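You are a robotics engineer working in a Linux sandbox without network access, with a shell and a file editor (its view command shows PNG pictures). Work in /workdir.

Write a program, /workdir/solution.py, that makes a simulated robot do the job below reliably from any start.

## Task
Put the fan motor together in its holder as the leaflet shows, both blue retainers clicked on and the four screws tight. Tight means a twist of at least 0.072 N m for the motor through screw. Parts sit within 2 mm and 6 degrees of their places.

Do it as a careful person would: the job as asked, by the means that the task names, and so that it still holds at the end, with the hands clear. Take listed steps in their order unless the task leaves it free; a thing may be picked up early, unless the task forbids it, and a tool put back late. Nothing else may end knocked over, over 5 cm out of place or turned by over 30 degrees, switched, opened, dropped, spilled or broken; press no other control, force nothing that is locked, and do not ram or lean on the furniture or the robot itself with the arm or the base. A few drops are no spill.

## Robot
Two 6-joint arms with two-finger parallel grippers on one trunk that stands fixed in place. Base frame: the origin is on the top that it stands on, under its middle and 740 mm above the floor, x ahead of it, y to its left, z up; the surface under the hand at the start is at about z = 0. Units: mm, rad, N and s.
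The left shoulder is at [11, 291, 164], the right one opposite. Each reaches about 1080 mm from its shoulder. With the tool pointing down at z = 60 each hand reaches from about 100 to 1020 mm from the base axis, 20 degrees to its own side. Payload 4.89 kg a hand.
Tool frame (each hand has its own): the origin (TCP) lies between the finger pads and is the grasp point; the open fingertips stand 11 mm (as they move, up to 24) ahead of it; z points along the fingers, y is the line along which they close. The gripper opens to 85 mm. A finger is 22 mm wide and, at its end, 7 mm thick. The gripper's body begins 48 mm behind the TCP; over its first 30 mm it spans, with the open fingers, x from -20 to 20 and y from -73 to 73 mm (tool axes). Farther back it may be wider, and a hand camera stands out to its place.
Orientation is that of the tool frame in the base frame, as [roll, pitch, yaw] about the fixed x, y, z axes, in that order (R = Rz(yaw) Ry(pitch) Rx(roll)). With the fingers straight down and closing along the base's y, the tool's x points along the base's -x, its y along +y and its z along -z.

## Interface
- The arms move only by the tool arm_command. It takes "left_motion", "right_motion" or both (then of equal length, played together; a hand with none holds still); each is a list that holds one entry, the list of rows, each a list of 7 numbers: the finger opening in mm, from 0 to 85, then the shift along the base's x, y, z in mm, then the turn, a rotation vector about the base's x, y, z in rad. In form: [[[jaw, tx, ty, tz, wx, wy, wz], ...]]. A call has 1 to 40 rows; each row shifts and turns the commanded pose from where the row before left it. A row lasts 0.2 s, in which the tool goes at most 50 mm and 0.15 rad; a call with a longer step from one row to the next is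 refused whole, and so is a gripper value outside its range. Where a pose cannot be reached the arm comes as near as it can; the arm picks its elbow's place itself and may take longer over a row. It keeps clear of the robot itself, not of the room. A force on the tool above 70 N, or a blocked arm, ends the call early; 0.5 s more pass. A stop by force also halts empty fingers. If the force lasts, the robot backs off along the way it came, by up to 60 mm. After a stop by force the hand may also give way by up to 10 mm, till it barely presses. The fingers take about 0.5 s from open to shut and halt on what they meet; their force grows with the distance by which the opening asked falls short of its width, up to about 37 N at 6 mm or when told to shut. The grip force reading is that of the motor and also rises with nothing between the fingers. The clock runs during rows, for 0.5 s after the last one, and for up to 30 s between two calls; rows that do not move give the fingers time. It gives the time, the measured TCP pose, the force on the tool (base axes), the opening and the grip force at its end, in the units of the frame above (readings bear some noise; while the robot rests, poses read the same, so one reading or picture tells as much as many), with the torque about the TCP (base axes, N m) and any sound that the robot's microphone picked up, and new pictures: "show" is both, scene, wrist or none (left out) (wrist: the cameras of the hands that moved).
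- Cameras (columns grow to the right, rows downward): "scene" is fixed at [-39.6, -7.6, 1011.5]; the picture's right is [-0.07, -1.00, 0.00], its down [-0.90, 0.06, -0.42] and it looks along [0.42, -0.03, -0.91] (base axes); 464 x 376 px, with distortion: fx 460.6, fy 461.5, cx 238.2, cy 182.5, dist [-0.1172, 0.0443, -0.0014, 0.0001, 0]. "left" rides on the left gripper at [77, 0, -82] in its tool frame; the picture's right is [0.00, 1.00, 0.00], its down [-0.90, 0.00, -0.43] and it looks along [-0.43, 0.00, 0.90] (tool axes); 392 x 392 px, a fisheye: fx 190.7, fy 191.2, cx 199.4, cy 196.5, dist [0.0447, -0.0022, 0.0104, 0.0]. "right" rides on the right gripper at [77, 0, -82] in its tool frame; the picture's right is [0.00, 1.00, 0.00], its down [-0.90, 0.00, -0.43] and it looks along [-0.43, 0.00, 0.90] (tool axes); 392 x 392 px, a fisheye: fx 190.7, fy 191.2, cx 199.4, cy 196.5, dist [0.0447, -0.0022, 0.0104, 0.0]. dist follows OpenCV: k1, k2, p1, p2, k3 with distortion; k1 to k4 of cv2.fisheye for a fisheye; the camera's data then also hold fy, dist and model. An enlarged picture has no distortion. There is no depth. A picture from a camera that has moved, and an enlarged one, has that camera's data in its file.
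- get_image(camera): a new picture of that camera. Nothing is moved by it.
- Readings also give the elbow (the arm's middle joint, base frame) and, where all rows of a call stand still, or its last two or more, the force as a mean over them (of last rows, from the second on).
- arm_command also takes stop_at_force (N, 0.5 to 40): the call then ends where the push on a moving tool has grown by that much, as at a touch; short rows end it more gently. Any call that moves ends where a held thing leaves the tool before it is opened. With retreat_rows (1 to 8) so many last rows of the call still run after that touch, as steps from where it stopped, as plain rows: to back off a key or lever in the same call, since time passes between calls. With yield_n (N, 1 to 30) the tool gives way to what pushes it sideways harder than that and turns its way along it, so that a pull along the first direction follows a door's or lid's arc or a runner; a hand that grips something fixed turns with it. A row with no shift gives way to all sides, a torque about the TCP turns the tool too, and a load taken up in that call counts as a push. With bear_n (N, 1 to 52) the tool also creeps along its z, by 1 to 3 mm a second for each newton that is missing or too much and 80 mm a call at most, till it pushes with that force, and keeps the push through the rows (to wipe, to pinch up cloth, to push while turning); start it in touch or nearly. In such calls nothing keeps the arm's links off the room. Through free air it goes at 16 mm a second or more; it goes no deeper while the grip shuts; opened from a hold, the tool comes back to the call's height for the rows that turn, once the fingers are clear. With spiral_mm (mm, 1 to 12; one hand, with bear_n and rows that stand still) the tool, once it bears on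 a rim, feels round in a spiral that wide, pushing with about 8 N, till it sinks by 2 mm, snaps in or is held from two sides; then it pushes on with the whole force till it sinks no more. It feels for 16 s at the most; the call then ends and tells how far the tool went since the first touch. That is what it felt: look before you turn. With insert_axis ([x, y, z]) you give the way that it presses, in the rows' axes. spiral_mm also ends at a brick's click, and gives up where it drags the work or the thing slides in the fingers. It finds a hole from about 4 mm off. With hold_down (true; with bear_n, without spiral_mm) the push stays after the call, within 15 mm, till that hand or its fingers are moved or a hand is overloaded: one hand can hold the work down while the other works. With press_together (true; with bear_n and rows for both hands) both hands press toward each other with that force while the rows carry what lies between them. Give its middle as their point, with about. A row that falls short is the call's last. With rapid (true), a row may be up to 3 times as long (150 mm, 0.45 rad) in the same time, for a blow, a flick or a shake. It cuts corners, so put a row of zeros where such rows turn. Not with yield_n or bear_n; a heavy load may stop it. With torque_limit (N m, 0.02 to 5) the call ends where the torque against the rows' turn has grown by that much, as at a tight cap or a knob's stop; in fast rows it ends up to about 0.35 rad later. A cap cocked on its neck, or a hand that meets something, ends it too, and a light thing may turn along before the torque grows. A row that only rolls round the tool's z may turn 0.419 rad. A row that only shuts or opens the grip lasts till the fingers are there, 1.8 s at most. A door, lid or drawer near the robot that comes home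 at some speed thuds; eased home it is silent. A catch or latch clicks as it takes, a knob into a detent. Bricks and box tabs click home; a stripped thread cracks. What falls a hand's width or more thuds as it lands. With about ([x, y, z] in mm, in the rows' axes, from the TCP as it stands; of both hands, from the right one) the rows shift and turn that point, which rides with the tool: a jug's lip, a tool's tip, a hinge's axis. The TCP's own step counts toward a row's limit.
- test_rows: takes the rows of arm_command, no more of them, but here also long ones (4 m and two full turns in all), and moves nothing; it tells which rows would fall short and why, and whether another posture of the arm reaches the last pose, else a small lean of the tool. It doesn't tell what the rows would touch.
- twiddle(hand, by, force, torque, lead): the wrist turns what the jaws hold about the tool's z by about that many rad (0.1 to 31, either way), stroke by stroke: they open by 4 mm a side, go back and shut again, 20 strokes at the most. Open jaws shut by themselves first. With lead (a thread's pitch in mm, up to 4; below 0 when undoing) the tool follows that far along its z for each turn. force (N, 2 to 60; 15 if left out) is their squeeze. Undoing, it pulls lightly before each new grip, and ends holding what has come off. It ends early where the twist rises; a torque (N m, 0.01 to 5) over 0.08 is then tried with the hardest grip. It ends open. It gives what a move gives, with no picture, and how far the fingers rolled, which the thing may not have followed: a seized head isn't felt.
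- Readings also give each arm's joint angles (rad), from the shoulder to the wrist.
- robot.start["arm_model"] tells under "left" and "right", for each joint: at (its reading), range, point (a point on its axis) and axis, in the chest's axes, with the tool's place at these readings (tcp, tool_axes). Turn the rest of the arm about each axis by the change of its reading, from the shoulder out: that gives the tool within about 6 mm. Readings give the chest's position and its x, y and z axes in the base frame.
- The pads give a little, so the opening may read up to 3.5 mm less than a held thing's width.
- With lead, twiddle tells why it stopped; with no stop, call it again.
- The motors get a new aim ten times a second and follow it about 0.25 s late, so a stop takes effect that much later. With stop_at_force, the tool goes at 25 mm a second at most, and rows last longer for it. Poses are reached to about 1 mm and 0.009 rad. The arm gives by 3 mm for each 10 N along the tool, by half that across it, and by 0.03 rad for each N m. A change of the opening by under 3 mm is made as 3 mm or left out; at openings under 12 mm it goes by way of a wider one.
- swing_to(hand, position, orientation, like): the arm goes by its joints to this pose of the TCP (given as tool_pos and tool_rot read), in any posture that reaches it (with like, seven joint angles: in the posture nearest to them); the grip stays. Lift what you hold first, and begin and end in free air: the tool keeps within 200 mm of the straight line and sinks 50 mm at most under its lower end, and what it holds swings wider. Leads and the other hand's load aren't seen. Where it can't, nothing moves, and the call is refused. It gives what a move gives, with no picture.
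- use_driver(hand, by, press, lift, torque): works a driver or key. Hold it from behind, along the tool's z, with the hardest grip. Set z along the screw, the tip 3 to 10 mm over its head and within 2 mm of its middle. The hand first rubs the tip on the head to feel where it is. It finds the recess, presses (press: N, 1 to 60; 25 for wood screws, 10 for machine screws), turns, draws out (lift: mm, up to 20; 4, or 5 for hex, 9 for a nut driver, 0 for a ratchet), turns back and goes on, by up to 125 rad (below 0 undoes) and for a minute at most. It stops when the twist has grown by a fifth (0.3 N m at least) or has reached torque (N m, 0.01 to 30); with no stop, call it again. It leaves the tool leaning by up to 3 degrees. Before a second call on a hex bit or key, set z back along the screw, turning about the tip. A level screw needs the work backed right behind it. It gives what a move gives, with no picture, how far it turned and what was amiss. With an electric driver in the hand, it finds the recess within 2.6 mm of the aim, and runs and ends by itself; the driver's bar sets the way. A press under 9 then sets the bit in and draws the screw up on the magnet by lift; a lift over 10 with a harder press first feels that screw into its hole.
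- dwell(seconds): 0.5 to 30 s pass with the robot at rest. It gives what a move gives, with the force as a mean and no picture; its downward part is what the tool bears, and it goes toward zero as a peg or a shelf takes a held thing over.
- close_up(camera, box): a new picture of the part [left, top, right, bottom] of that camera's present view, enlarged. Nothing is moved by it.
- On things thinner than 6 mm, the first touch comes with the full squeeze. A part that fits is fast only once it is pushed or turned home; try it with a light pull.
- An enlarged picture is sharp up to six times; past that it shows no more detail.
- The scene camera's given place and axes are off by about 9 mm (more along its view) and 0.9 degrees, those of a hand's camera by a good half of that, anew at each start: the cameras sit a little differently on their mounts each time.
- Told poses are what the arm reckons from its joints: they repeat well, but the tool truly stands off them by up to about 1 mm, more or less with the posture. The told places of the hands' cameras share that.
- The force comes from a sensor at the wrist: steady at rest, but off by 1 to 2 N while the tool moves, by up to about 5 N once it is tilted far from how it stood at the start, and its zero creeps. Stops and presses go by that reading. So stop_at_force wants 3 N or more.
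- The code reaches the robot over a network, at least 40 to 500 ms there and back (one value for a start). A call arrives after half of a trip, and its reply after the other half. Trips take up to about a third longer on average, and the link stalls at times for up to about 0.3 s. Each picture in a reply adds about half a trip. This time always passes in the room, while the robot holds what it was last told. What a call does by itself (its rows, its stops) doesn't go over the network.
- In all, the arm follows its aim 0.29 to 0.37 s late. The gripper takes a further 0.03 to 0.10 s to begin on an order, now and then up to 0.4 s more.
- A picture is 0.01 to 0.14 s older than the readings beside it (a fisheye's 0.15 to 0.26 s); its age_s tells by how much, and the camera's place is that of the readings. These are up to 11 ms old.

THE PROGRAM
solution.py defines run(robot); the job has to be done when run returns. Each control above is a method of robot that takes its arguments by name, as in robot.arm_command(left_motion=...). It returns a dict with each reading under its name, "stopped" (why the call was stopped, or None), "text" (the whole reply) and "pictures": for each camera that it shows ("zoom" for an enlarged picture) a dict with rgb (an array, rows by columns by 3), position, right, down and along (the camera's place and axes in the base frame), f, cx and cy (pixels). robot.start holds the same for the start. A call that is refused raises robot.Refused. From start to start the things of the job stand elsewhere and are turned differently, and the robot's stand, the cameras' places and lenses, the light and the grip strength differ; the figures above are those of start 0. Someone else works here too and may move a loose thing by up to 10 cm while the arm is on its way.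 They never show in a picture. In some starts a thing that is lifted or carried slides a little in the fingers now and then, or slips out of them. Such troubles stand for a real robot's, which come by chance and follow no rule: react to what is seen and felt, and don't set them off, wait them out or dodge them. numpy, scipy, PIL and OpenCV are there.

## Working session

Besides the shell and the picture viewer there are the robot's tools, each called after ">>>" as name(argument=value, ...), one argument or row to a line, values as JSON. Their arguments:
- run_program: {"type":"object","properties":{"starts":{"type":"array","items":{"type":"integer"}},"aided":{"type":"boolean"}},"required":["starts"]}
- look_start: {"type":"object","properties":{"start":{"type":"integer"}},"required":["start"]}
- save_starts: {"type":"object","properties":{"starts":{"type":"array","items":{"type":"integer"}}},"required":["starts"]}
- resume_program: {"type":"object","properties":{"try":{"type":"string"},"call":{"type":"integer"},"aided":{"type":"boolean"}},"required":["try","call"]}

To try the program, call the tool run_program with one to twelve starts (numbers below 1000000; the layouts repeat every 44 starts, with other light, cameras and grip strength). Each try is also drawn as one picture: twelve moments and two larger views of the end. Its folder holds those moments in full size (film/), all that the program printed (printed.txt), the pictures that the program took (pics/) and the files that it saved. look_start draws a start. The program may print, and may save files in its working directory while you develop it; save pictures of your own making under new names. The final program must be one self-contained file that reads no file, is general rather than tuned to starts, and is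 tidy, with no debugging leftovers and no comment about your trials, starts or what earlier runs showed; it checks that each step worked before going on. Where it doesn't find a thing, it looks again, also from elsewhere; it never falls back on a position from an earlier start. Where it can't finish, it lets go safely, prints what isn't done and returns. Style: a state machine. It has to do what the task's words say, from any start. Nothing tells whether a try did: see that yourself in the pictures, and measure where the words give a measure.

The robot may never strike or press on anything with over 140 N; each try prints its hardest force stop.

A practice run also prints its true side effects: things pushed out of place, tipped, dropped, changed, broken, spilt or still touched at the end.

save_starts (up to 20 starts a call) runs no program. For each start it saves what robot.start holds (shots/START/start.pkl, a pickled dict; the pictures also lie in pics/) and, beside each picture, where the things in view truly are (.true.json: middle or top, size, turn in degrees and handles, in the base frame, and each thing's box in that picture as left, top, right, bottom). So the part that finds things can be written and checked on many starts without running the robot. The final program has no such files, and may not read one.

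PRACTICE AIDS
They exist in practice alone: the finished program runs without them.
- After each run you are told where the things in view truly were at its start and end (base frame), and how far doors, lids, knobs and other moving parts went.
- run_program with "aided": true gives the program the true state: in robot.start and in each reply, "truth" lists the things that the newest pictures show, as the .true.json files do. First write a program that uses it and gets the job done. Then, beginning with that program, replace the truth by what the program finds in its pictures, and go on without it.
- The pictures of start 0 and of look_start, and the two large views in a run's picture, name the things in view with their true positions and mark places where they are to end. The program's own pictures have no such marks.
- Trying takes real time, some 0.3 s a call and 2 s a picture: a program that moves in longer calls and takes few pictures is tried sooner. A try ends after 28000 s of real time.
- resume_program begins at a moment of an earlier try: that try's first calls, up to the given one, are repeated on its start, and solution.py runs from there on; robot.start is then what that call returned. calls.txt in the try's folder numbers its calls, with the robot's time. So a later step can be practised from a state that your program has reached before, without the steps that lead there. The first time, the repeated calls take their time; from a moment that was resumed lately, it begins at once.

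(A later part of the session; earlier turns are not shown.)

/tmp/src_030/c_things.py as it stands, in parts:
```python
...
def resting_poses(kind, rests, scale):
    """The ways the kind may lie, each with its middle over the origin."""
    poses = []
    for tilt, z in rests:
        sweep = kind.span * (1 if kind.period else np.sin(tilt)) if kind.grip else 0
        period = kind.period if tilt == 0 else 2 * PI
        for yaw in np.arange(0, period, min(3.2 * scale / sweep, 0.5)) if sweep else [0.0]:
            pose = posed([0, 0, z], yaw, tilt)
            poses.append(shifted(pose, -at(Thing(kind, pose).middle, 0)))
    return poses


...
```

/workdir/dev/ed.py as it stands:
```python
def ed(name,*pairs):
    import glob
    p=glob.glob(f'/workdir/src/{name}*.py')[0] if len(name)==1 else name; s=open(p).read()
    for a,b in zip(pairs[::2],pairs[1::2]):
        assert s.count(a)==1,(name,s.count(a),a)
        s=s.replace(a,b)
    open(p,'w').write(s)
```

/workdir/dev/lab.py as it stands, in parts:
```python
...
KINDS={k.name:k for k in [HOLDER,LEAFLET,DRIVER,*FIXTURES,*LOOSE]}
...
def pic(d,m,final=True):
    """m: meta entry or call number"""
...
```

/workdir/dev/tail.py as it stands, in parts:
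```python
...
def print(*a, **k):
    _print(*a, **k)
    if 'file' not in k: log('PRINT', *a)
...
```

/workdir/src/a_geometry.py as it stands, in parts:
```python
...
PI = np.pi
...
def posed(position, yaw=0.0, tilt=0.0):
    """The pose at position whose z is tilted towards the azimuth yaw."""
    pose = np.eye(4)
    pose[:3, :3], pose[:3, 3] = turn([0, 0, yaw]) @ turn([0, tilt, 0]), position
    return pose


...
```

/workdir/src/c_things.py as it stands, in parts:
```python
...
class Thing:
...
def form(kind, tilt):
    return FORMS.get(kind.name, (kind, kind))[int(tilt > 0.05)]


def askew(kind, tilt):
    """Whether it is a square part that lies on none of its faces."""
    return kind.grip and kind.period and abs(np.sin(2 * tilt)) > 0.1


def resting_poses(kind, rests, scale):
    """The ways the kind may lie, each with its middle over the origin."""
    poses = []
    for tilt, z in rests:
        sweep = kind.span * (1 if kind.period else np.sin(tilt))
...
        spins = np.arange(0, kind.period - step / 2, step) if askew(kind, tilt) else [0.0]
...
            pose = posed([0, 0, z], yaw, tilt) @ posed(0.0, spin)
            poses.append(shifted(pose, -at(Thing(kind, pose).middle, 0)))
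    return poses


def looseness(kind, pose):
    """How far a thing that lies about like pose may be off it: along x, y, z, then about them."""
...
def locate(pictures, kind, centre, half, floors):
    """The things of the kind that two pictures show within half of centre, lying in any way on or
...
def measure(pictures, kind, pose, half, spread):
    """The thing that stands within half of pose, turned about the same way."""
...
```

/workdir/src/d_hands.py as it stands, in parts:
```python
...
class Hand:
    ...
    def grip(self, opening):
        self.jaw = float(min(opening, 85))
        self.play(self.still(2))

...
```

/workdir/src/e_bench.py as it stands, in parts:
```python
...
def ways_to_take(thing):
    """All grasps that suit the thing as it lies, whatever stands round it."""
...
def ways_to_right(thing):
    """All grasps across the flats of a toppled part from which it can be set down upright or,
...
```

```bash
cd /workdir && export OMP_NUM_THREADS=1 && grep -n "def resting_poses" -A 14 src/c_things.py && python - <<'EOF'
exec(open('/workdir/dev/ed.py').read())
ed('c','''        sweep = kind.span * (1 if kind.period else np.sin(tilt)) if kind.grip else 0
        period = kind.period if tilt in (0, PI) else 2 * PI
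        step = min(3.2 * scale / sweep, 0.5) if sweep else 0
        spins = np.arange(0, kind.period - step / 2, step) if askew(kind, tilt) else [0.0]
        for yaw, spin in itertools.product(np.arange(0, period, step) if step else [0.0], spins):
''','''        sweep = kind.span * (1 if kind.period else np.sin(tilt))
        step = 3.2 * scale / max(sweep, 6.4 * scale)
        period = (2 * PI if np.sin(tilt) > 0.01 else kind.period) if kind.grip else 0
        spins = np.arange(0, kind.period - step / 2, step) if askew(kind, tilt) else [0.0]
        for yaw, spin in itertools.product(np.arange(0, period or step, step), spins):
''')
EOF
cat > dev/smoke.py <<'EOF'
exec(open('/workdir/dev/lab.py').read())
P=[pic('031_start71',n) for n in (746,749)]
for k in KINDS.values():
    t0=time.time();r=locate(P,k,np.array([300,-25,40.]),8,[0]);locate(P[:1],k,np.zeros(3),8,[0]);locate([],k,np.zeros(3),8,[0])
    print(k.name,[len(resting_poses(form(k,q[0]),[q],2.0)) for q in k.rests],len(r),'%.0fs'%(time.time()-t0))
    if k.grip:
        for t,z in k.rests:
            th=Thing(form(k,t),posed([300,0,z],0.3,t));list(ways_to_take(th) if th.kind.grip.angles else ways_to_right(th));measure(P,th.kind,th.pose,8,looseness(th.kind,th.pose))
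EOF
python dev/smoke.py; for s in 98 99 100; do echo "--- $s"; grep -E "INJECT|PRINT|seek (rear|front|stator)|examined (rear|front|stator)|load .* (rear|front|stator)|NUDGE|PUT_ASIDE|END" runs/033_start$s/log.txt | grep -v "not done" | sed -E 's/ end shield//g; s/foot \[[^]]*\] //; s/ z \[[^]]*\]//; s/ +/ /g' | cut -c1-190; done
```

```text
248:def resting_poses(kind, rests, scale):
249-    """The ways the kind may lie, each with its middle over the origin."""
250-    poses = []
251-    for tilt, z in rests:
252-        sweep = kind.span * (1 if kind.period else np.sin(tilt)) if kind.grip else 0
253-        period = kind.period if tilt in (0, PI) else 2 * PI
254-        step = min(3.2 * scale / sweep, 0.5) if sweep else 0
255-        spins = np.arange(0, kind.period - step / 2, step) if askew(kind, tilt) else [0.0]
256-        for yaw, spin in itertools.product(np.arange(0, period, step) if step else [0.0], spins):
257-            pose = posed([0, 0, z], yaw, tilt) @ posed(0.0, spin)
258-            poses.append(shifted(pose, -at(Thing(kind, pose).middle, 0)))
259-    return poses
260-
261-
262-def looseness(kind, pose):
holder [1, 1, 1, 1, 1, 1, 1] 0 0s
leaflet [1] 0 0s
driver [31] 2 0s
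driver stand [1] 0 0s
screw block [1] 2 0s
rotor stand [1] 0 0s
batten [1] 0 0s
stator [11, 44, 484, 484, 484] 0 3s
front end shield [12, 48, 12, 576, 576, 576, 576, 576] 2 13s
rear end shield [12, 48, 12, 576, 576, 576, 576, 576] 6 13s
rotor [79, 78, 77, 13, 27, 45, 61, 72] 0 1s
retainer [1, 16, 1, 13, 13, 14, 13, 13] 0 0s
felt ring [1, 13, 13, 13, 13] 0 0s
washer [1, 13, 13, 13, 13] 0 0s
bush [1, 13, 13, 13, 13] 2 0s
sleeve [1, 13, 13, 13, 13] 0 0s
screw [26, 1] 2 0s
--- 98
 88 183.9 examined rear mid [130.29 -8.61 17. ] yaw 77.7 tilt 0.0 sc 0.72 | TRUE [130.0, -9.0, 17.0] yaw 78.0 tilt 0 d=[0.29 0.39 0. ]
 95 195.8 load right in tool [ 0.26 0.29 30.33] rear mid [129.83 -8.98 70.76] yaw 77.6 tilt 0.4 sc 0.69 | TRUE [130.0, -9.0, 71.0] yaw 78.0 tilt 0 d=[-0.17 0.02 -0.24]
 97 200.6 INJECT topple rear edge [271.36 -84.66 0. ] 0.0 63.9348864640063
 100 206.0 PRINT place: the rear slipped out (injected)
 113 227.1 seek rear [320.25 -74.86 20. ] -> None | TRUE [187.0, -41.0, 17.0] yaw 159.0 tilt 180 d=[133.25 -33.86 3. ]
 113 227.1 PRINT confirm: the rear does not sit in its place
 148 322.4 seek rear [184.06 -40.99 27.17] -> rear mid [187.39 -40.62 17.47] yaw 69.0 tilt 179.0 sc 0.84 | TRUE [187.0, -41.0, 17.0] yaw 159.0 tilt 180 d=[0.39 0.38 0.47]
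 154 344.9 examined rear mid [187.22 -41.11 17.4 ] yaw 69.0 tilt 179.8 sc 0.84 
 161 371.9 load right in tool [ 2.88 -0.15 2.4 ] rear mid [186.4 -41.36 62.03] yaw 159.3 tilt 179.8 sc 0.90 
 161 371.9 == STATE PUT_ASIDE 0 rear cpu 571
 174 405.5 examined rear mid [179.18 62.14 33.99] yaw 69.4 tilt 89.5 sc 1.00 
 183 436.1 load right in tool [ 0.15 -0. 8.85] rear mid [179.2 60.55 103.12] yaw 97.6 tilt 89.4 sc 1.00 
 183 436.1 PRINT pick: the rear is not where the fingers took it
 183 436.1 == STATE PUT_ASIDE 0 rear cpu 592
 196 463.9 examined rear mid [182.1 100.42 17. ] yaw 85.6 tilt 0.0 sc 1.00 | TRUE [182.0, 100.0, 17.0] yaw 86.0 tilt 0 d=[0.1 0.42 0. ]
 199 480.6 examined rear mid [182.14 100.58 17. ] yaw 85.6 tilt 0.0 sc 1.00 | TRUE [182.0, 100.0, 17.0] yaw 86.0 tilt 0 d=[0.14 0.58 0. ]
 206 492.6 load right in tool [ 0.28 0.07 31.24] rear mid [182.68 100.53 69.66] yaw 85.6 tilt 0.0 sc 0.82 | TRUE [182.0, 100.0, 70.0] yaw 86.0 tilt 0 d=[ 0.68 0.53 -0.34]
 209 497.1 load right in tool [ 0.06 0.1 31.25] rear mid [319.86 -74.36 66.15] yaw 90.0 tilt 0.4 sc 0.81 | TRUE [320.0, -75.0, 66.0] yaw 90.0 tilt 0 d=[-0.14 0.64 0.15]
 292 640.5 PRINT press: the felt ring did not go home
 403 822.5 examined stator mid [324.17 61.42 21. ] yaw 54.3 tilt 0.0 sc 0.86 | TRUE [324.0, 61.0, 21.0] yaw 54.0 tilt 0 d=[ 0.17 0.42 -0. ]
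 410 835.7 load left in tool [-0.26 0.1 35.91] stator mid [324.63 61.2 70.89] yaw 54.3 tilt 0.2 sc 0.85 | TRUE [324.0, 61.0, 71.0] yaw 54.0 tilt 0 d=[ 0.63 0.2 -0.11]
 412 842.8 INJECT topple stator tumble [315.69 76.22 0. ] -77.3076983734876 76.4365268701959
 415 847.9 PRINT place: the stator slipped out (injected)
 430 875.7 seek stator [320.25 -74.86 30. ] -> None | TRUE [430.0, 106.0, 31.0] yaw -130.0 tilt 90 d=[-109.75 -180.86 -1. ]
 430 875.7 PRINT confirm: the stator does not sit in its place
 467 957.8 seek stator [431.23 105.63 31. ] -> stator mid [429.47 106.26 31. ] yaw -12.8 tilt 90.0 sc 0.65 | TRUE [430.0, 106.0, 31.0] yaw -130.0 tilt 90 d=[-0.53 0.26 -0. ]
 467 957.8 == STATE NUDGE 5 stator cpu 741
 478 983.6 seek stator [463.47 106.26 31. ] -> stator mid [437.5 105.1 30.97] yaw 24.4 tilt 89.7 sc 0.69 
 478 983.6 == STATE NUDGE 5 stator cpu 744
 489 1009.1 seek stator [471.5 105.1 30.97] -> stator mid [445.4 103.91 30.99] yaw 26.4 tilt 90.3 sc 0.68 
 495 1023.0 examined stator mid [445.33 103.84 30.84] yaw 150.5 tilt 90.0 sc 0.68 
 502 1040.0 load left in tool [18.2 -0.21 26.15] stator mid [445.58 104.98 100.11] yaw -31.5 tilt 90.1 sc 0.66 
 502 1040.0 == STATE PUT_ASIDE 5 stator cpu 751
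 512 1064.4 examined stator mid [339.97 60.76 21. ] yaw -0.3 tilt 0.0 sc 1.00 | TRUE [339.0, 61.0, 21.0] yaw 179.0 tilt 180 d=[ 0.97 -0.24 0. ]
 519 1077.1 load left in tool [-0.34 0.18 35.85] stator mid [339.41 60.58 70.25] yaw -0.0 tilt 0.3 sc 0.84 | TRUE [339.0, 61.0, 70.0] yaw 180.0 tilt 180 d=[ 0.41 -0.42 0.25]
 522 1081.2 load left in tool [-0.51 0.2 35.78] stator mid [321.39 -75.46 100.22] yaw 0.0 tilt 0.1 sc 0.79 | TRUE [321.0, -76.0, 100.0] yaw 180.0 tilt 180 d=[0.39 0.54 0.22]
 649 1347.7 examined front mid [316.38 185.48 17.5 ] yaw 15.1 tilt 0.0 sc 0.87 | TRUE [316.0, 186.0, 18.0] yaw 15.0 tilt 0 d=[ 0.38 -0.52 -0.5 ]
 656 1358.3 load left in tool [ 0.16 0.54 50.5 ] front mid [316.3 185.42 50.7 ] yaw 15.1 tilt 0.1 sc 0.88 | TRUE [316.0, 185.0, 51.0] yaw 15.0 tilt 0 d=[ 0.3 0.42 -0.3 ]
 658 1365.4 INJECT topple front edge [382.6 -96.49 0. ] 0.0 118.01780600073229
 661 1370.8 PRINT place: the front slipped out (injected)
 676 1396.3 seek front [320.25 -74.86 80. ] -> front mid [325.46 -74.4 63.57] yaw -88.5 tilt 15.3 sc 0.47 | TRUE [428.0, -175.0, 18.0] yaw -177.0 tilt 180 d=[-102.54 100.6 45.57]
 676 1396.3 PRINT confirm: the front does not sit in its place
 711 1463.3 seek front [ 425.47 -170.82 17.5 ] -> front mid [ 428.26 -174.63 17.71] yaw 2.8 tilt 179.7 sc 0.65 | TRUE [428.0, -175.0, 18.0] yaw -177.0 tilt 180 d=[ 0.26 0.37 -0.29]
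 725 1502.6 examined front mid [ 428.03 -174.71 17.94] yaw 3.1 tilt 179.3 sc 0.65 
 732 1529.4 load left in tool [12.45 0.17 -5.5 ] front mid [ 427.86 -175.01 74.49] yaw -86.7 tilt 179.4 sc 0.66 
 732 1529.4 == STATE PUT_ASIDE 9 front cpu 926
 745 1559.7 examined front mid [279.93 98.31 33.94] yaw -86.6 tilt 90.7 sc 1.00 
 748 1575.6 examined front mid [279.8 99.04 33.93] yaw -96.8 tilt 90.1 sc 1.00 
 757 1592.4 load left in tool [17.1 0.06 20.25] front mid [278.7 98.89 110.31] yaw -88.0 tilt 90.1 sc 0.51 
 757 1592.4 == STATE PUT_ASIDE 9 front cpu 942
 767 1618.1 examined front mid [260.92 80.49 17.5 ] yaw 45.4 tilt 0.0 sc 1.00 | TRUE [261.0, 80.0, 18.0] yaw 135.0 tilt 0 d=[-0.08 0.49 -0.5 ]
 774 1628.9 load left in tool [ 0.64 0.14 49.61] front mid [259.98 80.7 51.49] yaw 45.4 tilt 0.1 sc 0.87 | TRUE [260.0, 81.0, 52.0] yaw 135.0 tilt 0 d=[-0.02 -0.3 -0.51]
 777 1633.9 load left in tool [ 0.38 0.31 49.61] front mid [319.7 -75.28 196.68] yaw 90.3 tilt 0.3 sc 0.86 | TRUE [319.0, -75.0, 197.0] yaw -180.0 tilt 0 d=[ 0.7 -0.28 -0.32]
 797 1681.6 END done 10 cpu 950
--- 99
 198 331.1 examined rear mid [203.03 200.9 17. ] yaw 42.8 tilt 0.0 sc 0.74 | TRUE [202.0, 201.0, 17.0] yaw -137.0 tilt 0 d=[ 1.03 -0.1 0. ]
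 205 343.3 load right in tool [-0.69 -0.09 30.09] rear mid [202.47 200.59 70.51] yaw 42.8 tilt 0.2 sc 0.73 | TRUE [202.0, 201.0, 71.0] yaw -137.0 tilt 0 d=[ 0.47 -0.41 -0.49]
 207 351.8 INJECT topple rear edge [280.46 105.42 0. ] 0.0 51.39369316153169
 210 357.0 PRINT place: the rear slipped out (injected)
 225 383.5 seek rear [320.79 75.06 20. ] -> rear mid [280.94 104.71 50.98] yaw 18.9 tilt 0.0 sc 0.71 | TRUE [280.0, 104.0, 52.0] yaw 19.0 tilt 0 d=[ 0.94 0.71 -1.02]
 225 383.5 PRINT confirm: the rear does not sit in its place
 229 419.9 examined rear mid [281.52 104.54 50.98] yaw 18.9 tilt 0.0 sc 0.71 | TRUE [280.0, 104.0, 52.0] yaw 19.0 tilt 0 d=[ 1.52 0.54 -1.02]
 236 432.0 load left in tool [ 0.36 0.3 30.3 ] rear mid [280.62 105.17 103.81] yaw 18.9 tilt 0.2 sc 0.73 | TRUE [279.0, 105.0, 105.0] yaw 19.0 tilt 0 d=[ 1.62 0.17 -1.19]
 239 435.8 load left in tool [ 0.14 -0.08 30.18] rear mid [321.36 74.1 66.62] yaw -0.0 tilt 0.1 sc 0.73 | TRUE [320.0, 74.0, 68.0] yaw 0.0 tilt 0 d=[ 1.36 0.1 -1.38]
 562 956.3 examined stator mid [448.02 415.9 21. ] yaw 75.0 tilt 0.0 sc 0.74 | TRUE [447.0, 416.0, 21.0] yaw -15.0 tilt 0 d=[ 1.02 -0.1 0. ]
 569 969.3 load left in tool [ 0.56 0.01 36.05] stator mid [447.72 415.48 70.45] yaw 75.0 tilt 0.1 sc 0.86 | TRUE [446.0, 415.0, 70.0] yaw -15.0 tilt 0 d=[1.72 0.48 0.45]
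 571 975.7 INJECT topple stator tumble [311.33 235.12 0. ] -96.00084384652887 55.18979907697328
 574 981.0 PRINT place: the stator slipped out (injected)
 587 1000.9 seek stator [320.79 75.06 30. ] -> None | TRUE [184.0, 106.0, 21.0] yaw -42.0 tilt 180 d=[136.79 -30.94 9. ]
 587 1000.9 PRINT confirm: the stator does not sit in its place
 622 1049.1 seek stator [185.1 105.97 21. ] -> stator mid [185.33 106.09 21. ] yaw 48.1 tilt 0.0 sc 0.88 | TRUE [184.0, 106.0, 21.0] yaw -42.0 tilt 180 d=[1.33 0.09 0. ]
 723 1191.0 examined stator mid [185.43 105.67 21. ] yaw 48.0 tilt 0.0 sc 0.88 | TRUE [184.0, 106.0, 21.0] yaw -42.0 tilt 180 d=[ 1.43 -0.33 0. ]
 730 1203.6 load left in tool [-0.81 0.26 35.53] stator mid [185.36 106.09 71.77] yaw 48.2 tilt 0.3 sc 0.76 | TRUE [184.0, 106.0, 72.0] yaw -42.0 tilt 180 d=[ 1.36 0.09 -0.23]
 733 1207.8 load left in tool [-0.47 -0.18 35.48] stator mid [321.15 75.38 99.52] yaw 89.7 tilt 0.1 sc 0.79 | TRUE [320.0, 75.0, 100.0] yaw 0.0 tilt 180 d=[ 1.15 0.38 -0.48]
 862 1481.2 examined front mid [284.69 409.32 17.5 ] yaw 52.2 tilt 0.0 sc 0.83 | TRUE [283.0, 409.0, 18.0] yaw 142.0 tilt 0 d=[ 1.69 0.32 -0.5 ]
 869 1493.1 load right in tool [-0.39 0.08 50.51] front mid [284.85 409.07 51.09] yaw 52.0 tilt 0.3 sc 0.87 | TRUE [283.0, 409.0, 51.0] yaw 142.0 tilt 0 d=[1.85 0.07 0.09]
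 871 1501.4 INJECT topple front edge [412.83 309.8 0. ] 0.0 60.16330768762496
 874 1506.6 PRINT place: the front slipped out (injected)
 890 1539.5 seek front [320.79 75.06 80. ] -> None | TRUE [436.0, 290.0, 36.0] yaw -45.0 tilt 43 d=[-115.21 -214.94 44. ]
 890 1539.5 PRINT confirm: the front does not sit in its place
 925 1635.4 seek front [437.59 290.28 35.01] -> front mid [437.04 290.42 36.59] yaw 45.1 tilt 43.0 sc 0.58 | TRUE [436.0, 290.0, 36.0] yaw -45.0 tilt 43 d=[1.04 0.42 0.59]
 941 1682.0 examined front mid [437.4 290.13 35.74] yaw -44.8 tilt 43.0 sc 0.58 
 944 1697.5 examined front mid [437.49 289.92 35.67] yaw -44.9 tilt 42.9 sc 0.58 
 951 1711.8 load left in tool [15.29 0.03 13.54] front mid [436.82 289.56 105.47] yaw -44.7 tilt 42.9 sc 1.00 
 951 1711.8 PRINT pick: the front is not where the fingers took it
 951 1711.8 == STATE PUT_ASIDE 9 front cpu 851
 961 1738.2 examined front mid [299.58 240.96 17.5 ] yaw 44.3 tilt 0.0 sc 1.00 | TRUE [299.0, 241.0, 18.0] yaw 45.0 tilt 0 d=[ 0.58 -0.04 -0.5 ]
 968 1749.2 load left in tool [ 0.09 0. 50.57] front mid [299.46 241.08 50.73] yaw 44.4 tilt 0.2 sc 0.86 | TRUE [298.0, 241.0, 51.0] yaw 45.0 tilt 0 d=[ 1.46 0.08 -0.27]
 971 1754.3 load left in tool [ 0.18 0.37 50.6 ] front mid [320.06 74.57 197. ] yaw 0.1 tilt 0.3 sc 0.85 | TRUE [319.0, 75.0, 197.0] yaw 0.0 tilt 0 d=[ 1.06 -0.43 0. ]
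 991 1797.0 END done 10 cpu 858
--- 100
 96 199.9 examined rear mid [441.89 62.53 17. ] yaw 10.8 tilt 0.0 sc 0.71 | TRUE [442.0, 62.0, 17.0] yaw -169.0 tilt 0 d=[-0.11 0.53 0. ]
 104 212.9 load left in tool [ 0.42 0.28 30.39] rear mid [441.29 63.11 70.71] yaw 10.7 tilt 0.3 sc 0.80 | TRUE [442.0, 62.0, 71.0] yaw -169.0 tilt 0 d=[-0.71 1.11 -0.29]
 106 219.0 INJECT topple rear edge [263.71 -59.39 0. ] 0.0 57.116416764164484
 109 224.1 PRINT place: the rear slipped out (injected)
 124 250.1 seek rear [319.36 -24.55 20. ] -> None | TRUE [217.0, -38.0, 17.0] yaw 76.0 tilt 0 d=[102.36 13.45 3. ]
 124 250.1 PRINT confirm: the rear does not sit in its place
 156 314.7 examined rear mid [216.65 -37.51 17. ] yaw 76.0 tilt 0.0 sc 0.79 | TRUE [217.0, -38.0, 17.0] yaw 76.0 tilt 0 d=[-0.35 0.49 0. ]
 163 326.6 load right in tool [ 0.33 0.12 29.75] rear mid [216.07 -37.81 71.04] yaw 75.9 tilt 0.3 sc 0.75 | TRUE [217.0, -38.0, 71.0] yaw 76.0 tilt 0 d=[-0.93 0.19 0.04]
 166 330.1 load right in tool [ 0.36 0.33 29.8 ] rear mid [319.5 -24.22 66.9 ] yaw 89.8 tilt 0.3 sc 0.77 | TRUE [320.0, -25.0, 67.0] yaw 90.0 tilt 1 d=[-0.5 0.78 -0.1 ]
 334 629.8 examined stator mid [183.11 59.54 21. ] yaw 69.5 tilt 0.0 sc 0.80 | TRUE [183.0, 59.0, 21.0] yaw -21.0 tilt 0 d=[0.11 0.54 0. ]
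 341 642.5 load left in tool [-0.55 0.12 35.5 ] stator mid [182.99 59.72 72.31] yaw 69.4 tilt 0.2 sc 0.90 | TRUE [183.0, 59.0, 72.0] yaw -21.0 tilt 0 d=[-0.01 0.72 0.31]
 343 647.1 INJECT topple stator edge [405.59 224.83 0. ] 0.0 64.51006059866849
 346 652.2 PRINT place: the stator slipped out (injected)
 361 679.2 seek stator [319.36 -24.55 30. ] -> None | TRUE [409.0, 232.0, 61.0] yaw -62.0 tilt 0 d=[ -89.64 -256.55 -31. ]
 361 679.2 PRINT confirm: the stator does not sit in its place
 488 940.0 seek stator [319.36 -24.55 30. ] -> None | TRUE [409.0, 232.0, 61.0] yaw -62.0 tilt 0 d=[ -89.64 -256.55 -31. ]
 494 960.1 seek stator [ 419.63 -384.93 110. ] -> None | TRUE [409.0, 232.0, 61.0] yaw -62.0 tilt 0 d=[ 10.63 -616.93 49. ]
 500 996.1 seek stator [ 409.34 -234.08 30. ] -> None | TRUE [409.0, 232.0, 61.0] yaw -62.0 tilt 0 d=[ 0.34 -466.08 -31. ]
 508 1020.2 seek stator [404.17 221.04 20. ] -> stator mid [407.66 232.33 61.42] yaw 27.9 tilt 0.0 sc 0.86 | TRUE [409.0, 232.0, 61.0] yaw -62.0 tilt 0 d=[-1.34 0.33 0.42]
 511 1033.1 examined stator mid [407.79 232.43 61.42] yaw 28.0 tilt 0.0 sc 0.86 | TRUE [409.0, 232.0, 61.0] yaw -62.0 tilt 0 d=[-1.21 0.43 0.42]
 518 1045.8 load left in tool [-0.11 0.27 35.25] stator mid [407.55 231.8 111.45] yaw 27.9 tilt 0.0 sc 0.62 | TRUE [408.0, 231.0, 111.0] yaw -62.0 tilt 0 d=[-0.45 0.8 0.45]
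 521 1050.6 load left in tool [-0.14 0.57 35.33] stator mid [320.09 -25.28 99.77] yaw 0.4 tilt 0.2 sc 0.81 | TRUE [321.0, -26.0, 99.0] yaw -90.0 tilt 0 d=[-0.91 0.72 0.77]
 550 1100.0 == STATE PUT_ASIDE 6 rotor cpu 560
 643 1294.3 == STATE PUT_ASIDE 8 washer cpu 583
 692 1399.1 examined front mid [536.13 293.18 17.5 ] yaw 56.0 tilt 0.0 sc 0.83 | TRUE [536.0, 292.0, 18.0] yaw -34.0 tilt 0 d=[ 0.13 1.18 -0.5 ]
 699 1409.8 load left in tool [-0.6 0.51 49.78] front mid [536.09 293.65 52.02] yaw 56.1 tilt 0.3 sc 0.88 | TRUE [537.0, 293.0, 52.0] yaw -34.0 tilt 0 d=[-0.91 0.65 0.02]
 701 1417.5 INJECT topple front edge [402.18 222.2 0. ] 0.0 67.11050104006628
 704 1422.6 PRINT place: the front slipped out (injected)
 720 1457.7 seek front [319.36 -24.55 80. ] -> None | TRUE [404.0, 297.0, 35.0] yaw 135.0 tilt 38 d=[ -84.64 -321.55 45. ]
 720 1457.7 PRINT confirm: the front does not sit in its place
 757 1529.5 seek front [401.02 301.3 17.5 ] -> front mid [403.06 297.75 33.92] yaw 135.1 tilt 38.0 sc 0.69 | TRUE [404.0, 297.0, 35.0] yaw 135.0 tilt 38 d=[-0.94 0.75 -1.08]
 769 1563.2 PRINT pick: the front is no longer where it was seen
 807 1625.2 examined front mid [440.47 392.42 17.5 ] yaw 46.1 tilt 0.0 sc 0.77 | TRUE [442.0, 391.0, 18.0] yaw 136.0 tilt 0 d=[-1.53 1.42 -0.5 ]
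 815 1637.0 load left in tool [ 1. 0.18 50.91] front mid [439.39 393.11 50.4 ] yaw 46.0 tilt 0.2 sc 0.88 | TRUE [440.0, 392.0, 51.0] yaw 136.0 tilt 0 d=[-0.61 1.11 -0.6 ]
 820 1647.2 load left in tool [ 0.58 0.24 50.89] front mid [319.48 -24.75 197.22] yaw 90.2 tilt 0.2 sc 0.87 | TRUE [320.0, -25.0, 197.0] yaw -180.0 tilt 0 d=[-0.52 0.25 0.22]
 840 1695.0 END done 10 cpu 747
```

```bash
cd /workdir && cat build.sh && wc -l src/*.py && ls && ls dev
```

```text
#!/bin/sh
cd /workdir
case "$1" in
final) cat src/[a-z]_*.py > solution.py;;
"") cat src/[a-z]_*.py dev/tail.py > solution.py;;
*) cat src/[a-z]_*.py dev/tail.py $(for k in "$@"; do echo dev/$k.py; done) > solution.py;;
esac
python -m py_compile solution.py && wc -l solution.py
  170 src/a_geometry.py
  183 src/b_vision.py
  353 src/c_things.py
  281 src/d_hands.py
  565 src/e_bench.py
  277 src/f_job.py
 1829 total
__pycache__
build.sh
dev
lg
pics
runs
shots
solution.py
src
start0
t.png
t2.png
tile.py
base0.py
cal0.pkl
cand0.pkl
cand1.pkl
cand2.pkl
cand3.pkl
cand4.pkl
cand5.pkl
cand6.pkl
cand7.pkl
cand8.pkl
cand9.pkl
core.py
devtools.py
e1.py
e10.py
e11.py
e12.py
e13.py
e14.py
e2.py
e3.py
e4.py
e4lib.py
e5.py
e6.py
e7.py
e8.py
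e9.py
ed.py
f.sh
g.sh
g1.py
g2.py
g3.py
g4.py
g5.py
inject.py
lab.py
m1.py
m2.py
m3.py
m4.py
m5.py
m6.py
m7.py
off.py
plan.py
prof.py
rawproj.py
restore.py
s1.py
s2.py
s3.py
smoke.py
stat.py
sum.sh
t_edge.py
t_flip.py
t_follow.py
t_locate.py
t_rotor.py
t_screw.py
t_topple.py
tail.py
topple.py
topple2.py
topple_cases.pkl
topple_poses.pkl
truth20.pkl
vis0.py
x_dip.py
x_self.py
```

```bash
cd /workdir && cat src/f_job.py
```

```text
# ---------------------------------------------------------------- the job

@dataclass
class Step:
    """A part, the thing on whose axis it goes, the height of its foot when home and where it first
    meets the others, how far it is left to slide down by itself, and the hole that it goes into."""
    kind: Kind
    on: Kind
    foot: float
    entry: float
    slide: float = 0.0
    hole: tuple = (0.0, 0.0)


STEPS = [
    Step(REAR_SHIELD, HOLDER, 30, 35),
    Step(BUSH, REAR_SHIELD, 40, 45),
    Step(FELT, REAR_SHIELD, 40, 52),
    Step(RETAINER, REAR_SHIELD, 46, 49),
    Step(WASHER, REAR_SHIELD, 54.5, 57),
    Step(STATOR, REAR_SHIELD, 49, 60),
    Step(ROTOR, REAR_SHIELD, 8, 58),
    Step(SLEEVE, REAR_SHIELD, 81, 164, slide=10),
    Step(WASHER, REAR_SHIELD, 91, 164, slide=4),
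    Step(FRONT_SHIELD, STATOR, 76, 144),
    *(Step(SCREW, FRONT_SHIELD, 57, 100.3, hole=hole) for hole in HOLES),
    Step(DRIVER, DRIVER_STAND, 6, 70),
    Step(BUSH, FRONT_SHIELD, 106, 164),
    Step(FELT, FRONT_SHIELD, 106, 118),
    Step(RETAINER, FRONT_SHIELD, 112, 157),
]
SHAFT_ENTRY = 140    # a part that meets the others higher than this goes over the shaft
TIGHT_HEAD = 104     # the height of a screw's head when it is driven home
SCREW_DROP = 12      # leaning fingers can't take a screw all the way down
TORQUE = 0.1
PRESSES = {FELT: (17.5, 6), RETAINER: (12, 50)}    # the fingers' opening and their force
PATIENCE = 16        # setbacks borne within one step

State = Enum("State", "SURVEY FIND PICK NUDGE PUT_ASIDE TIGHTEN PLACE PRESS CONFIRM RECOVER FINISH")


class Job:
    """The state machine: each state is a method that does its work and returns the next state."""

    def __init__(self, robot):
        self.robot, self.bench = robot, Bench(robot)
        self.hand = self.bench.hands[-1]    # the one that worked last
        self.done, self.setbacks, self.surveyed = 0, 0, False
        self.offered = False    # whether the present part has been brought to its place
        self.retry = False      # whether the held part gets another try before it is put aside
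        self.unpressed = None   # the ring that lies on its seat and waits to be pressed home
        self.pressed = False
        self.shaft_top, self.tight = None, []

    def run(self):
        state = State.SURVEY
        while state:
            self.setbacks += state in (State.NUDGE, State.PUT_ASIDE, State.RECOVER)
            if self.setbacks > PATIENCE:
                state = State.FINISH
            try:
                state = getattr(self, state.name.lower())()
            except (Trouble, self.robot.Refused) as trouble:
                print(f"{state.name.lower()}: {trouble}")
                state = None if state is State.FINISH else State.RECOVER

    @property
    def step(self):
        return STEPS[self.done]

    @property
    def wanted(self):
        return FIXTURES + [step.kind for step in STEPS[self.done:]]

    @property
    def use(self):
        """The state that follows once the present step's thing is in the hand."""
        return State.TIGHTEN if self.step.kind is DRIVER else State.PLACE

    def fitted(self, kind):
        return [thing for thing in self.bench.obstacles if thing.kind is kind][-1]

    @property
    def home(self):
        """The pose in which the present step's part is to end."""
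        base = self.fitted(self.step.on).pose
        return posed(at(apply(base, [*self.step.hole, 0]), self.step.foot), yaw_of(base))

    def sight(self, kind, pose):
        """The part near pose in the stack, measured from two sides."""
        height = max(self.bench.ceiling(pose[:3, 3]), Thing(kind, pose).top) + 45
        pictures = self.bench.view(self.hand, Thing(kind, pose), height)
        return measure(pictures, kind, pose, 1.5 + 0.03 * kind.height,
                       (1.5, 1.5, 2, 0.02, 0.02, 0.03 * bool(kind.period)))

    def sits(self, thing, score=0.48):
        """Whether the thing was seen that well, and in the present step's place. The shaft has
        some play, and what is yet to be pressed or screwed down may stand higher."""
        if not thing or thing.score < score or tilt_of(thing.pose) > 0.09:
            return False
        kind, miss = thing.kind, thing.middle - Thing(thing.kind, self.home).middle
        aside = 2 + 0.03 * kind.height + (self.step.entry > SHAFT_ENTRY)
        higher = 4 if kind is SCREW or kind in PRESSES and not self.pressed else 2
        return norm(miss[:2]) < aside and -2 < miss[2] < higher

    def survey(self):
        bench = self.bench
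        bench.search([HOLDER])
        if not bench.known(HOLDER):
            raise Trouble("the holder is nowhere to be seen")
        pictures = {hand: [] for hand in bench.hands.values()}
        bench.calibrate(pictures, 240)
        bench.find_leaflet()
        bench.search(self.wanted)
        for kind in bench.missing([LEAFLET, *SEATS]):
            raise Trouble(f"the {kind.name} is nowhere to be seen")
        bench.calibrate(pictures, 115)
        self.surveyed = True
        return State.FIND

    def find(self):
        if self.done == len(STEPS):
            return State.FINISH
        bench, kind = self.bench, self.step.kind
        if kind in bench.missing(self.wanted):
            bench.search(self.wanted)
        for fixture in [thing for thing in bench.things if thing.kind in (HOLDER, *FIXTURES)]:
            if kind in bench.missing(self.wanted) and (thing := bench.seek_on(fixture, kind)):
                bench.add(thing)
        if not bench.known(kind):
            for stand in (stand for stand, (held, _) in SEATS.items() if held is kind):
                bench.stock(self.fitted(stand))
            raise Trouble(f"no {kind.name} is to be seen")
        if self.step.entry > SHAFT_ENTRY:
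            rotor = self.sight(ROTOR, posed(at(self.home[:3, 3], 8)))
            top = apply(rotor.pose, [0, 0, ROTOR.height])
            self.shaft_top = top if rotor.score > 0.45 else self.home[:3, 3]
        return State.PICK

    def pick(self):
        bench = self.bench
        thing = bench.choose(self.step.kind)
        if not thing:
            return State.NUDGE
        grasp = bench.aim_at(thing)
        self.hand, self.retry = grasp.hand, grasp.direct and thing.kind is self.step.kind
        bench.take(thing, grasp)
        return self.use if self.retry else State.PUT_ASIDE

    def nudge(self):
        thing = self.bench.known(self.step.kind)[-1]
        if thing.seated:
            raise Trouble(f"neither hand can get at the {thing.kind.name}")
        self.bench.nudge(thing)
        return State.FIND

    def put_aside(self):
        self.bench.put_aside(self.hand)
        return State.PICK

    def tighten(self):
        bench, hand = self.bench, self.hand
        screws = [thing for thing in bench.stack if thing.kind is SCREW and thing not in self.tight]
        if not screws:
            return State.PLACE
        head, height = apply(screws[0].pose, [0, 0, SCREW.height]), bench.ceiling(screws[0].middle) + 15
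        bench.bring(hand, [posed(head, hand.coordinates(hand.pose)[3])], height)
        tip = hand.load.pose[:3, 3]
        if hand.feel(head + 9 * UP - hand.foot, 5, 5):
            raise Trouble("the driver met something above the screw")
        hand.settle(head + 6 * UP, tip)
        stopped = hand.note(self.robot.use_driver(hand=hand.side, by=100, press=10, lift=4, torque=TORQUE))
        depth = hand.foot[2]
        hand.slide((height - depth) * UP, 10)
        if "twist" not in stopped or depth > TIGHT_HEAD + 2:
            raise Trouble(f"the screw did not come tight: {stopped}")
        self.tight.append(screws[0])
        self.retry = True
        return State.TIGHTEN

    def place(self):
        bench, hand, step, home = self.bench, self.hand, self.step, self.home
        slanted = tilt_of(hand.load.pose) < PI - 0.3
        if slanted:
            yaws = np.arange(16) * PI / 8
        elif step.kind is SCREW:
            yaws = np.arctan2(step.hole[1], step.hole[0]) + PI + np.array([0, 0.3, -0.3])
        else:
            yaws = [-PI / 2] if step.kind is DRIVER else np.arange(4) * PI / 2
        end = home[:3, 3] + (SCREW_DROP if slanted and step.kind is SCREW else step.slide) * UP
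        poses = [posed(end, yaw_of(home) + yaw) for yaw in yaws]
        if slanted:
            opened = gripper_balls(step.kind.grip.width + step.kind.grip.spare)
            poses = [pose for pose in poses
                     if gap(column(opened, pose @ inverse(hand.load.pose)), bench.stack) > 0.5]
        self.offered = True
        bench.bring(hand, poses, bench.ceiling(end) + 15)
        bench.lower(hand, at(self.shaft_top if step.entry > SHAFT_ENTRY else end, step.entry), end)
        bench.let_go(hand)
        return State.CONFIRM

    def press(self):
        """Presses on the ring with the fingers a little apart, the shaft between them."""
        hand, kind, top = self.hand, self.step.kind, at(self.home[:3, 3], self.unpressed.top)
        opening, force = PRESSES[kind]
        hand.heard = ""
        hand.grip(opening)
        tips = [0, 0, fingertip(hand.opening)]
        hand.settle(at(top, hand.tips), tips)
        if hand.feel(top + 4 * UP - apply(hand.pose, tips), 5, 4):
            raise Trouble(f"the fingers met something above the {kind.name}")
        hand.settle(top + 2 * UP, tips)
        free, way = hand.push, 0
        try:
            while "snap" not in hand.heard and hand.push < free + force and way < 30:
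                hand.slide(-2 * UP)
                way += 2
        finally:
            borne = hand.push > free + force and (kind is FELT or hand.tips < self.step.foot + kind.height - 0.5)
            self.pressed = "snap" in hand.heard or borne
        hand.jaw = opening + 4.0
        hand.slide(way * UP, 5)
        self.bench.withdraw(hand)
        if not self.pressed:
            raise Trouble(f"the {kind.name} did not go home")
        return State.CONFIRM

    def confirm(self):
        """Looks for the part in its place, else round the holder, else all over the table.
        A faint sight of it in its place counts only if it is nowhere else."""
        bench, kind = self.bench, self.step.kind
        thing = sighted = self.sight(kind, self.home @ posed(0.0, -PI / 2 * (kind is DRIVER)))
        if not self.sits(thing):
            thing = bench.seek_on(self.fitted(HOLDER), kind)
        if not thing and self.sits(sighted, 0.38):
            bench.search(self.wanted)
            thing = sighted if kind in bench.missing(self.wanted) else None
        if not self.sits(thing, 0.38):
            bench.things += [thing] if thing and thing.score > 0.52 else []
            self.offered = self.pressed = False
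            raise Trouble(f"the {kind.name} does not sit in its place")
        if kind in PRESSES and not self.pressed:
            self.unpressed = thing
            return State.PRESS
        bench.stack.append(thing)
        self.done, self.setbacks, self.offered, self.pressed = self.done + 1, 0, False, False
        return State.FIND

    def recover(self):
        """Gets the hand clear and takes the step up again from as far as it has come."""
        self.bench.tiles = {}
        self.bench.withdraw(self.hand)
        if not self.surveyed:
            return State.SURVEY
        if not self.hand.load:
            self.bench.empty(self.hand)
            return State.CONFIRM if self.offered else State.FIND
        if self.retry:
            self.retry = False
            return self.use
        self.offered = False
        return State.PUT_ASIDE

    def finish(self):
        for step in STEPS[self.done:]:
            print(f"not done: {step.kind.name}")
        self.bench.withdraw(self.hand)
        if self.hand.load:
            self.bench.put_aside(self.hand)
        for hand in self.bench.hands.values():
            self.bench.park(hand)


def run(robot):
    Job(robot).run()
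```

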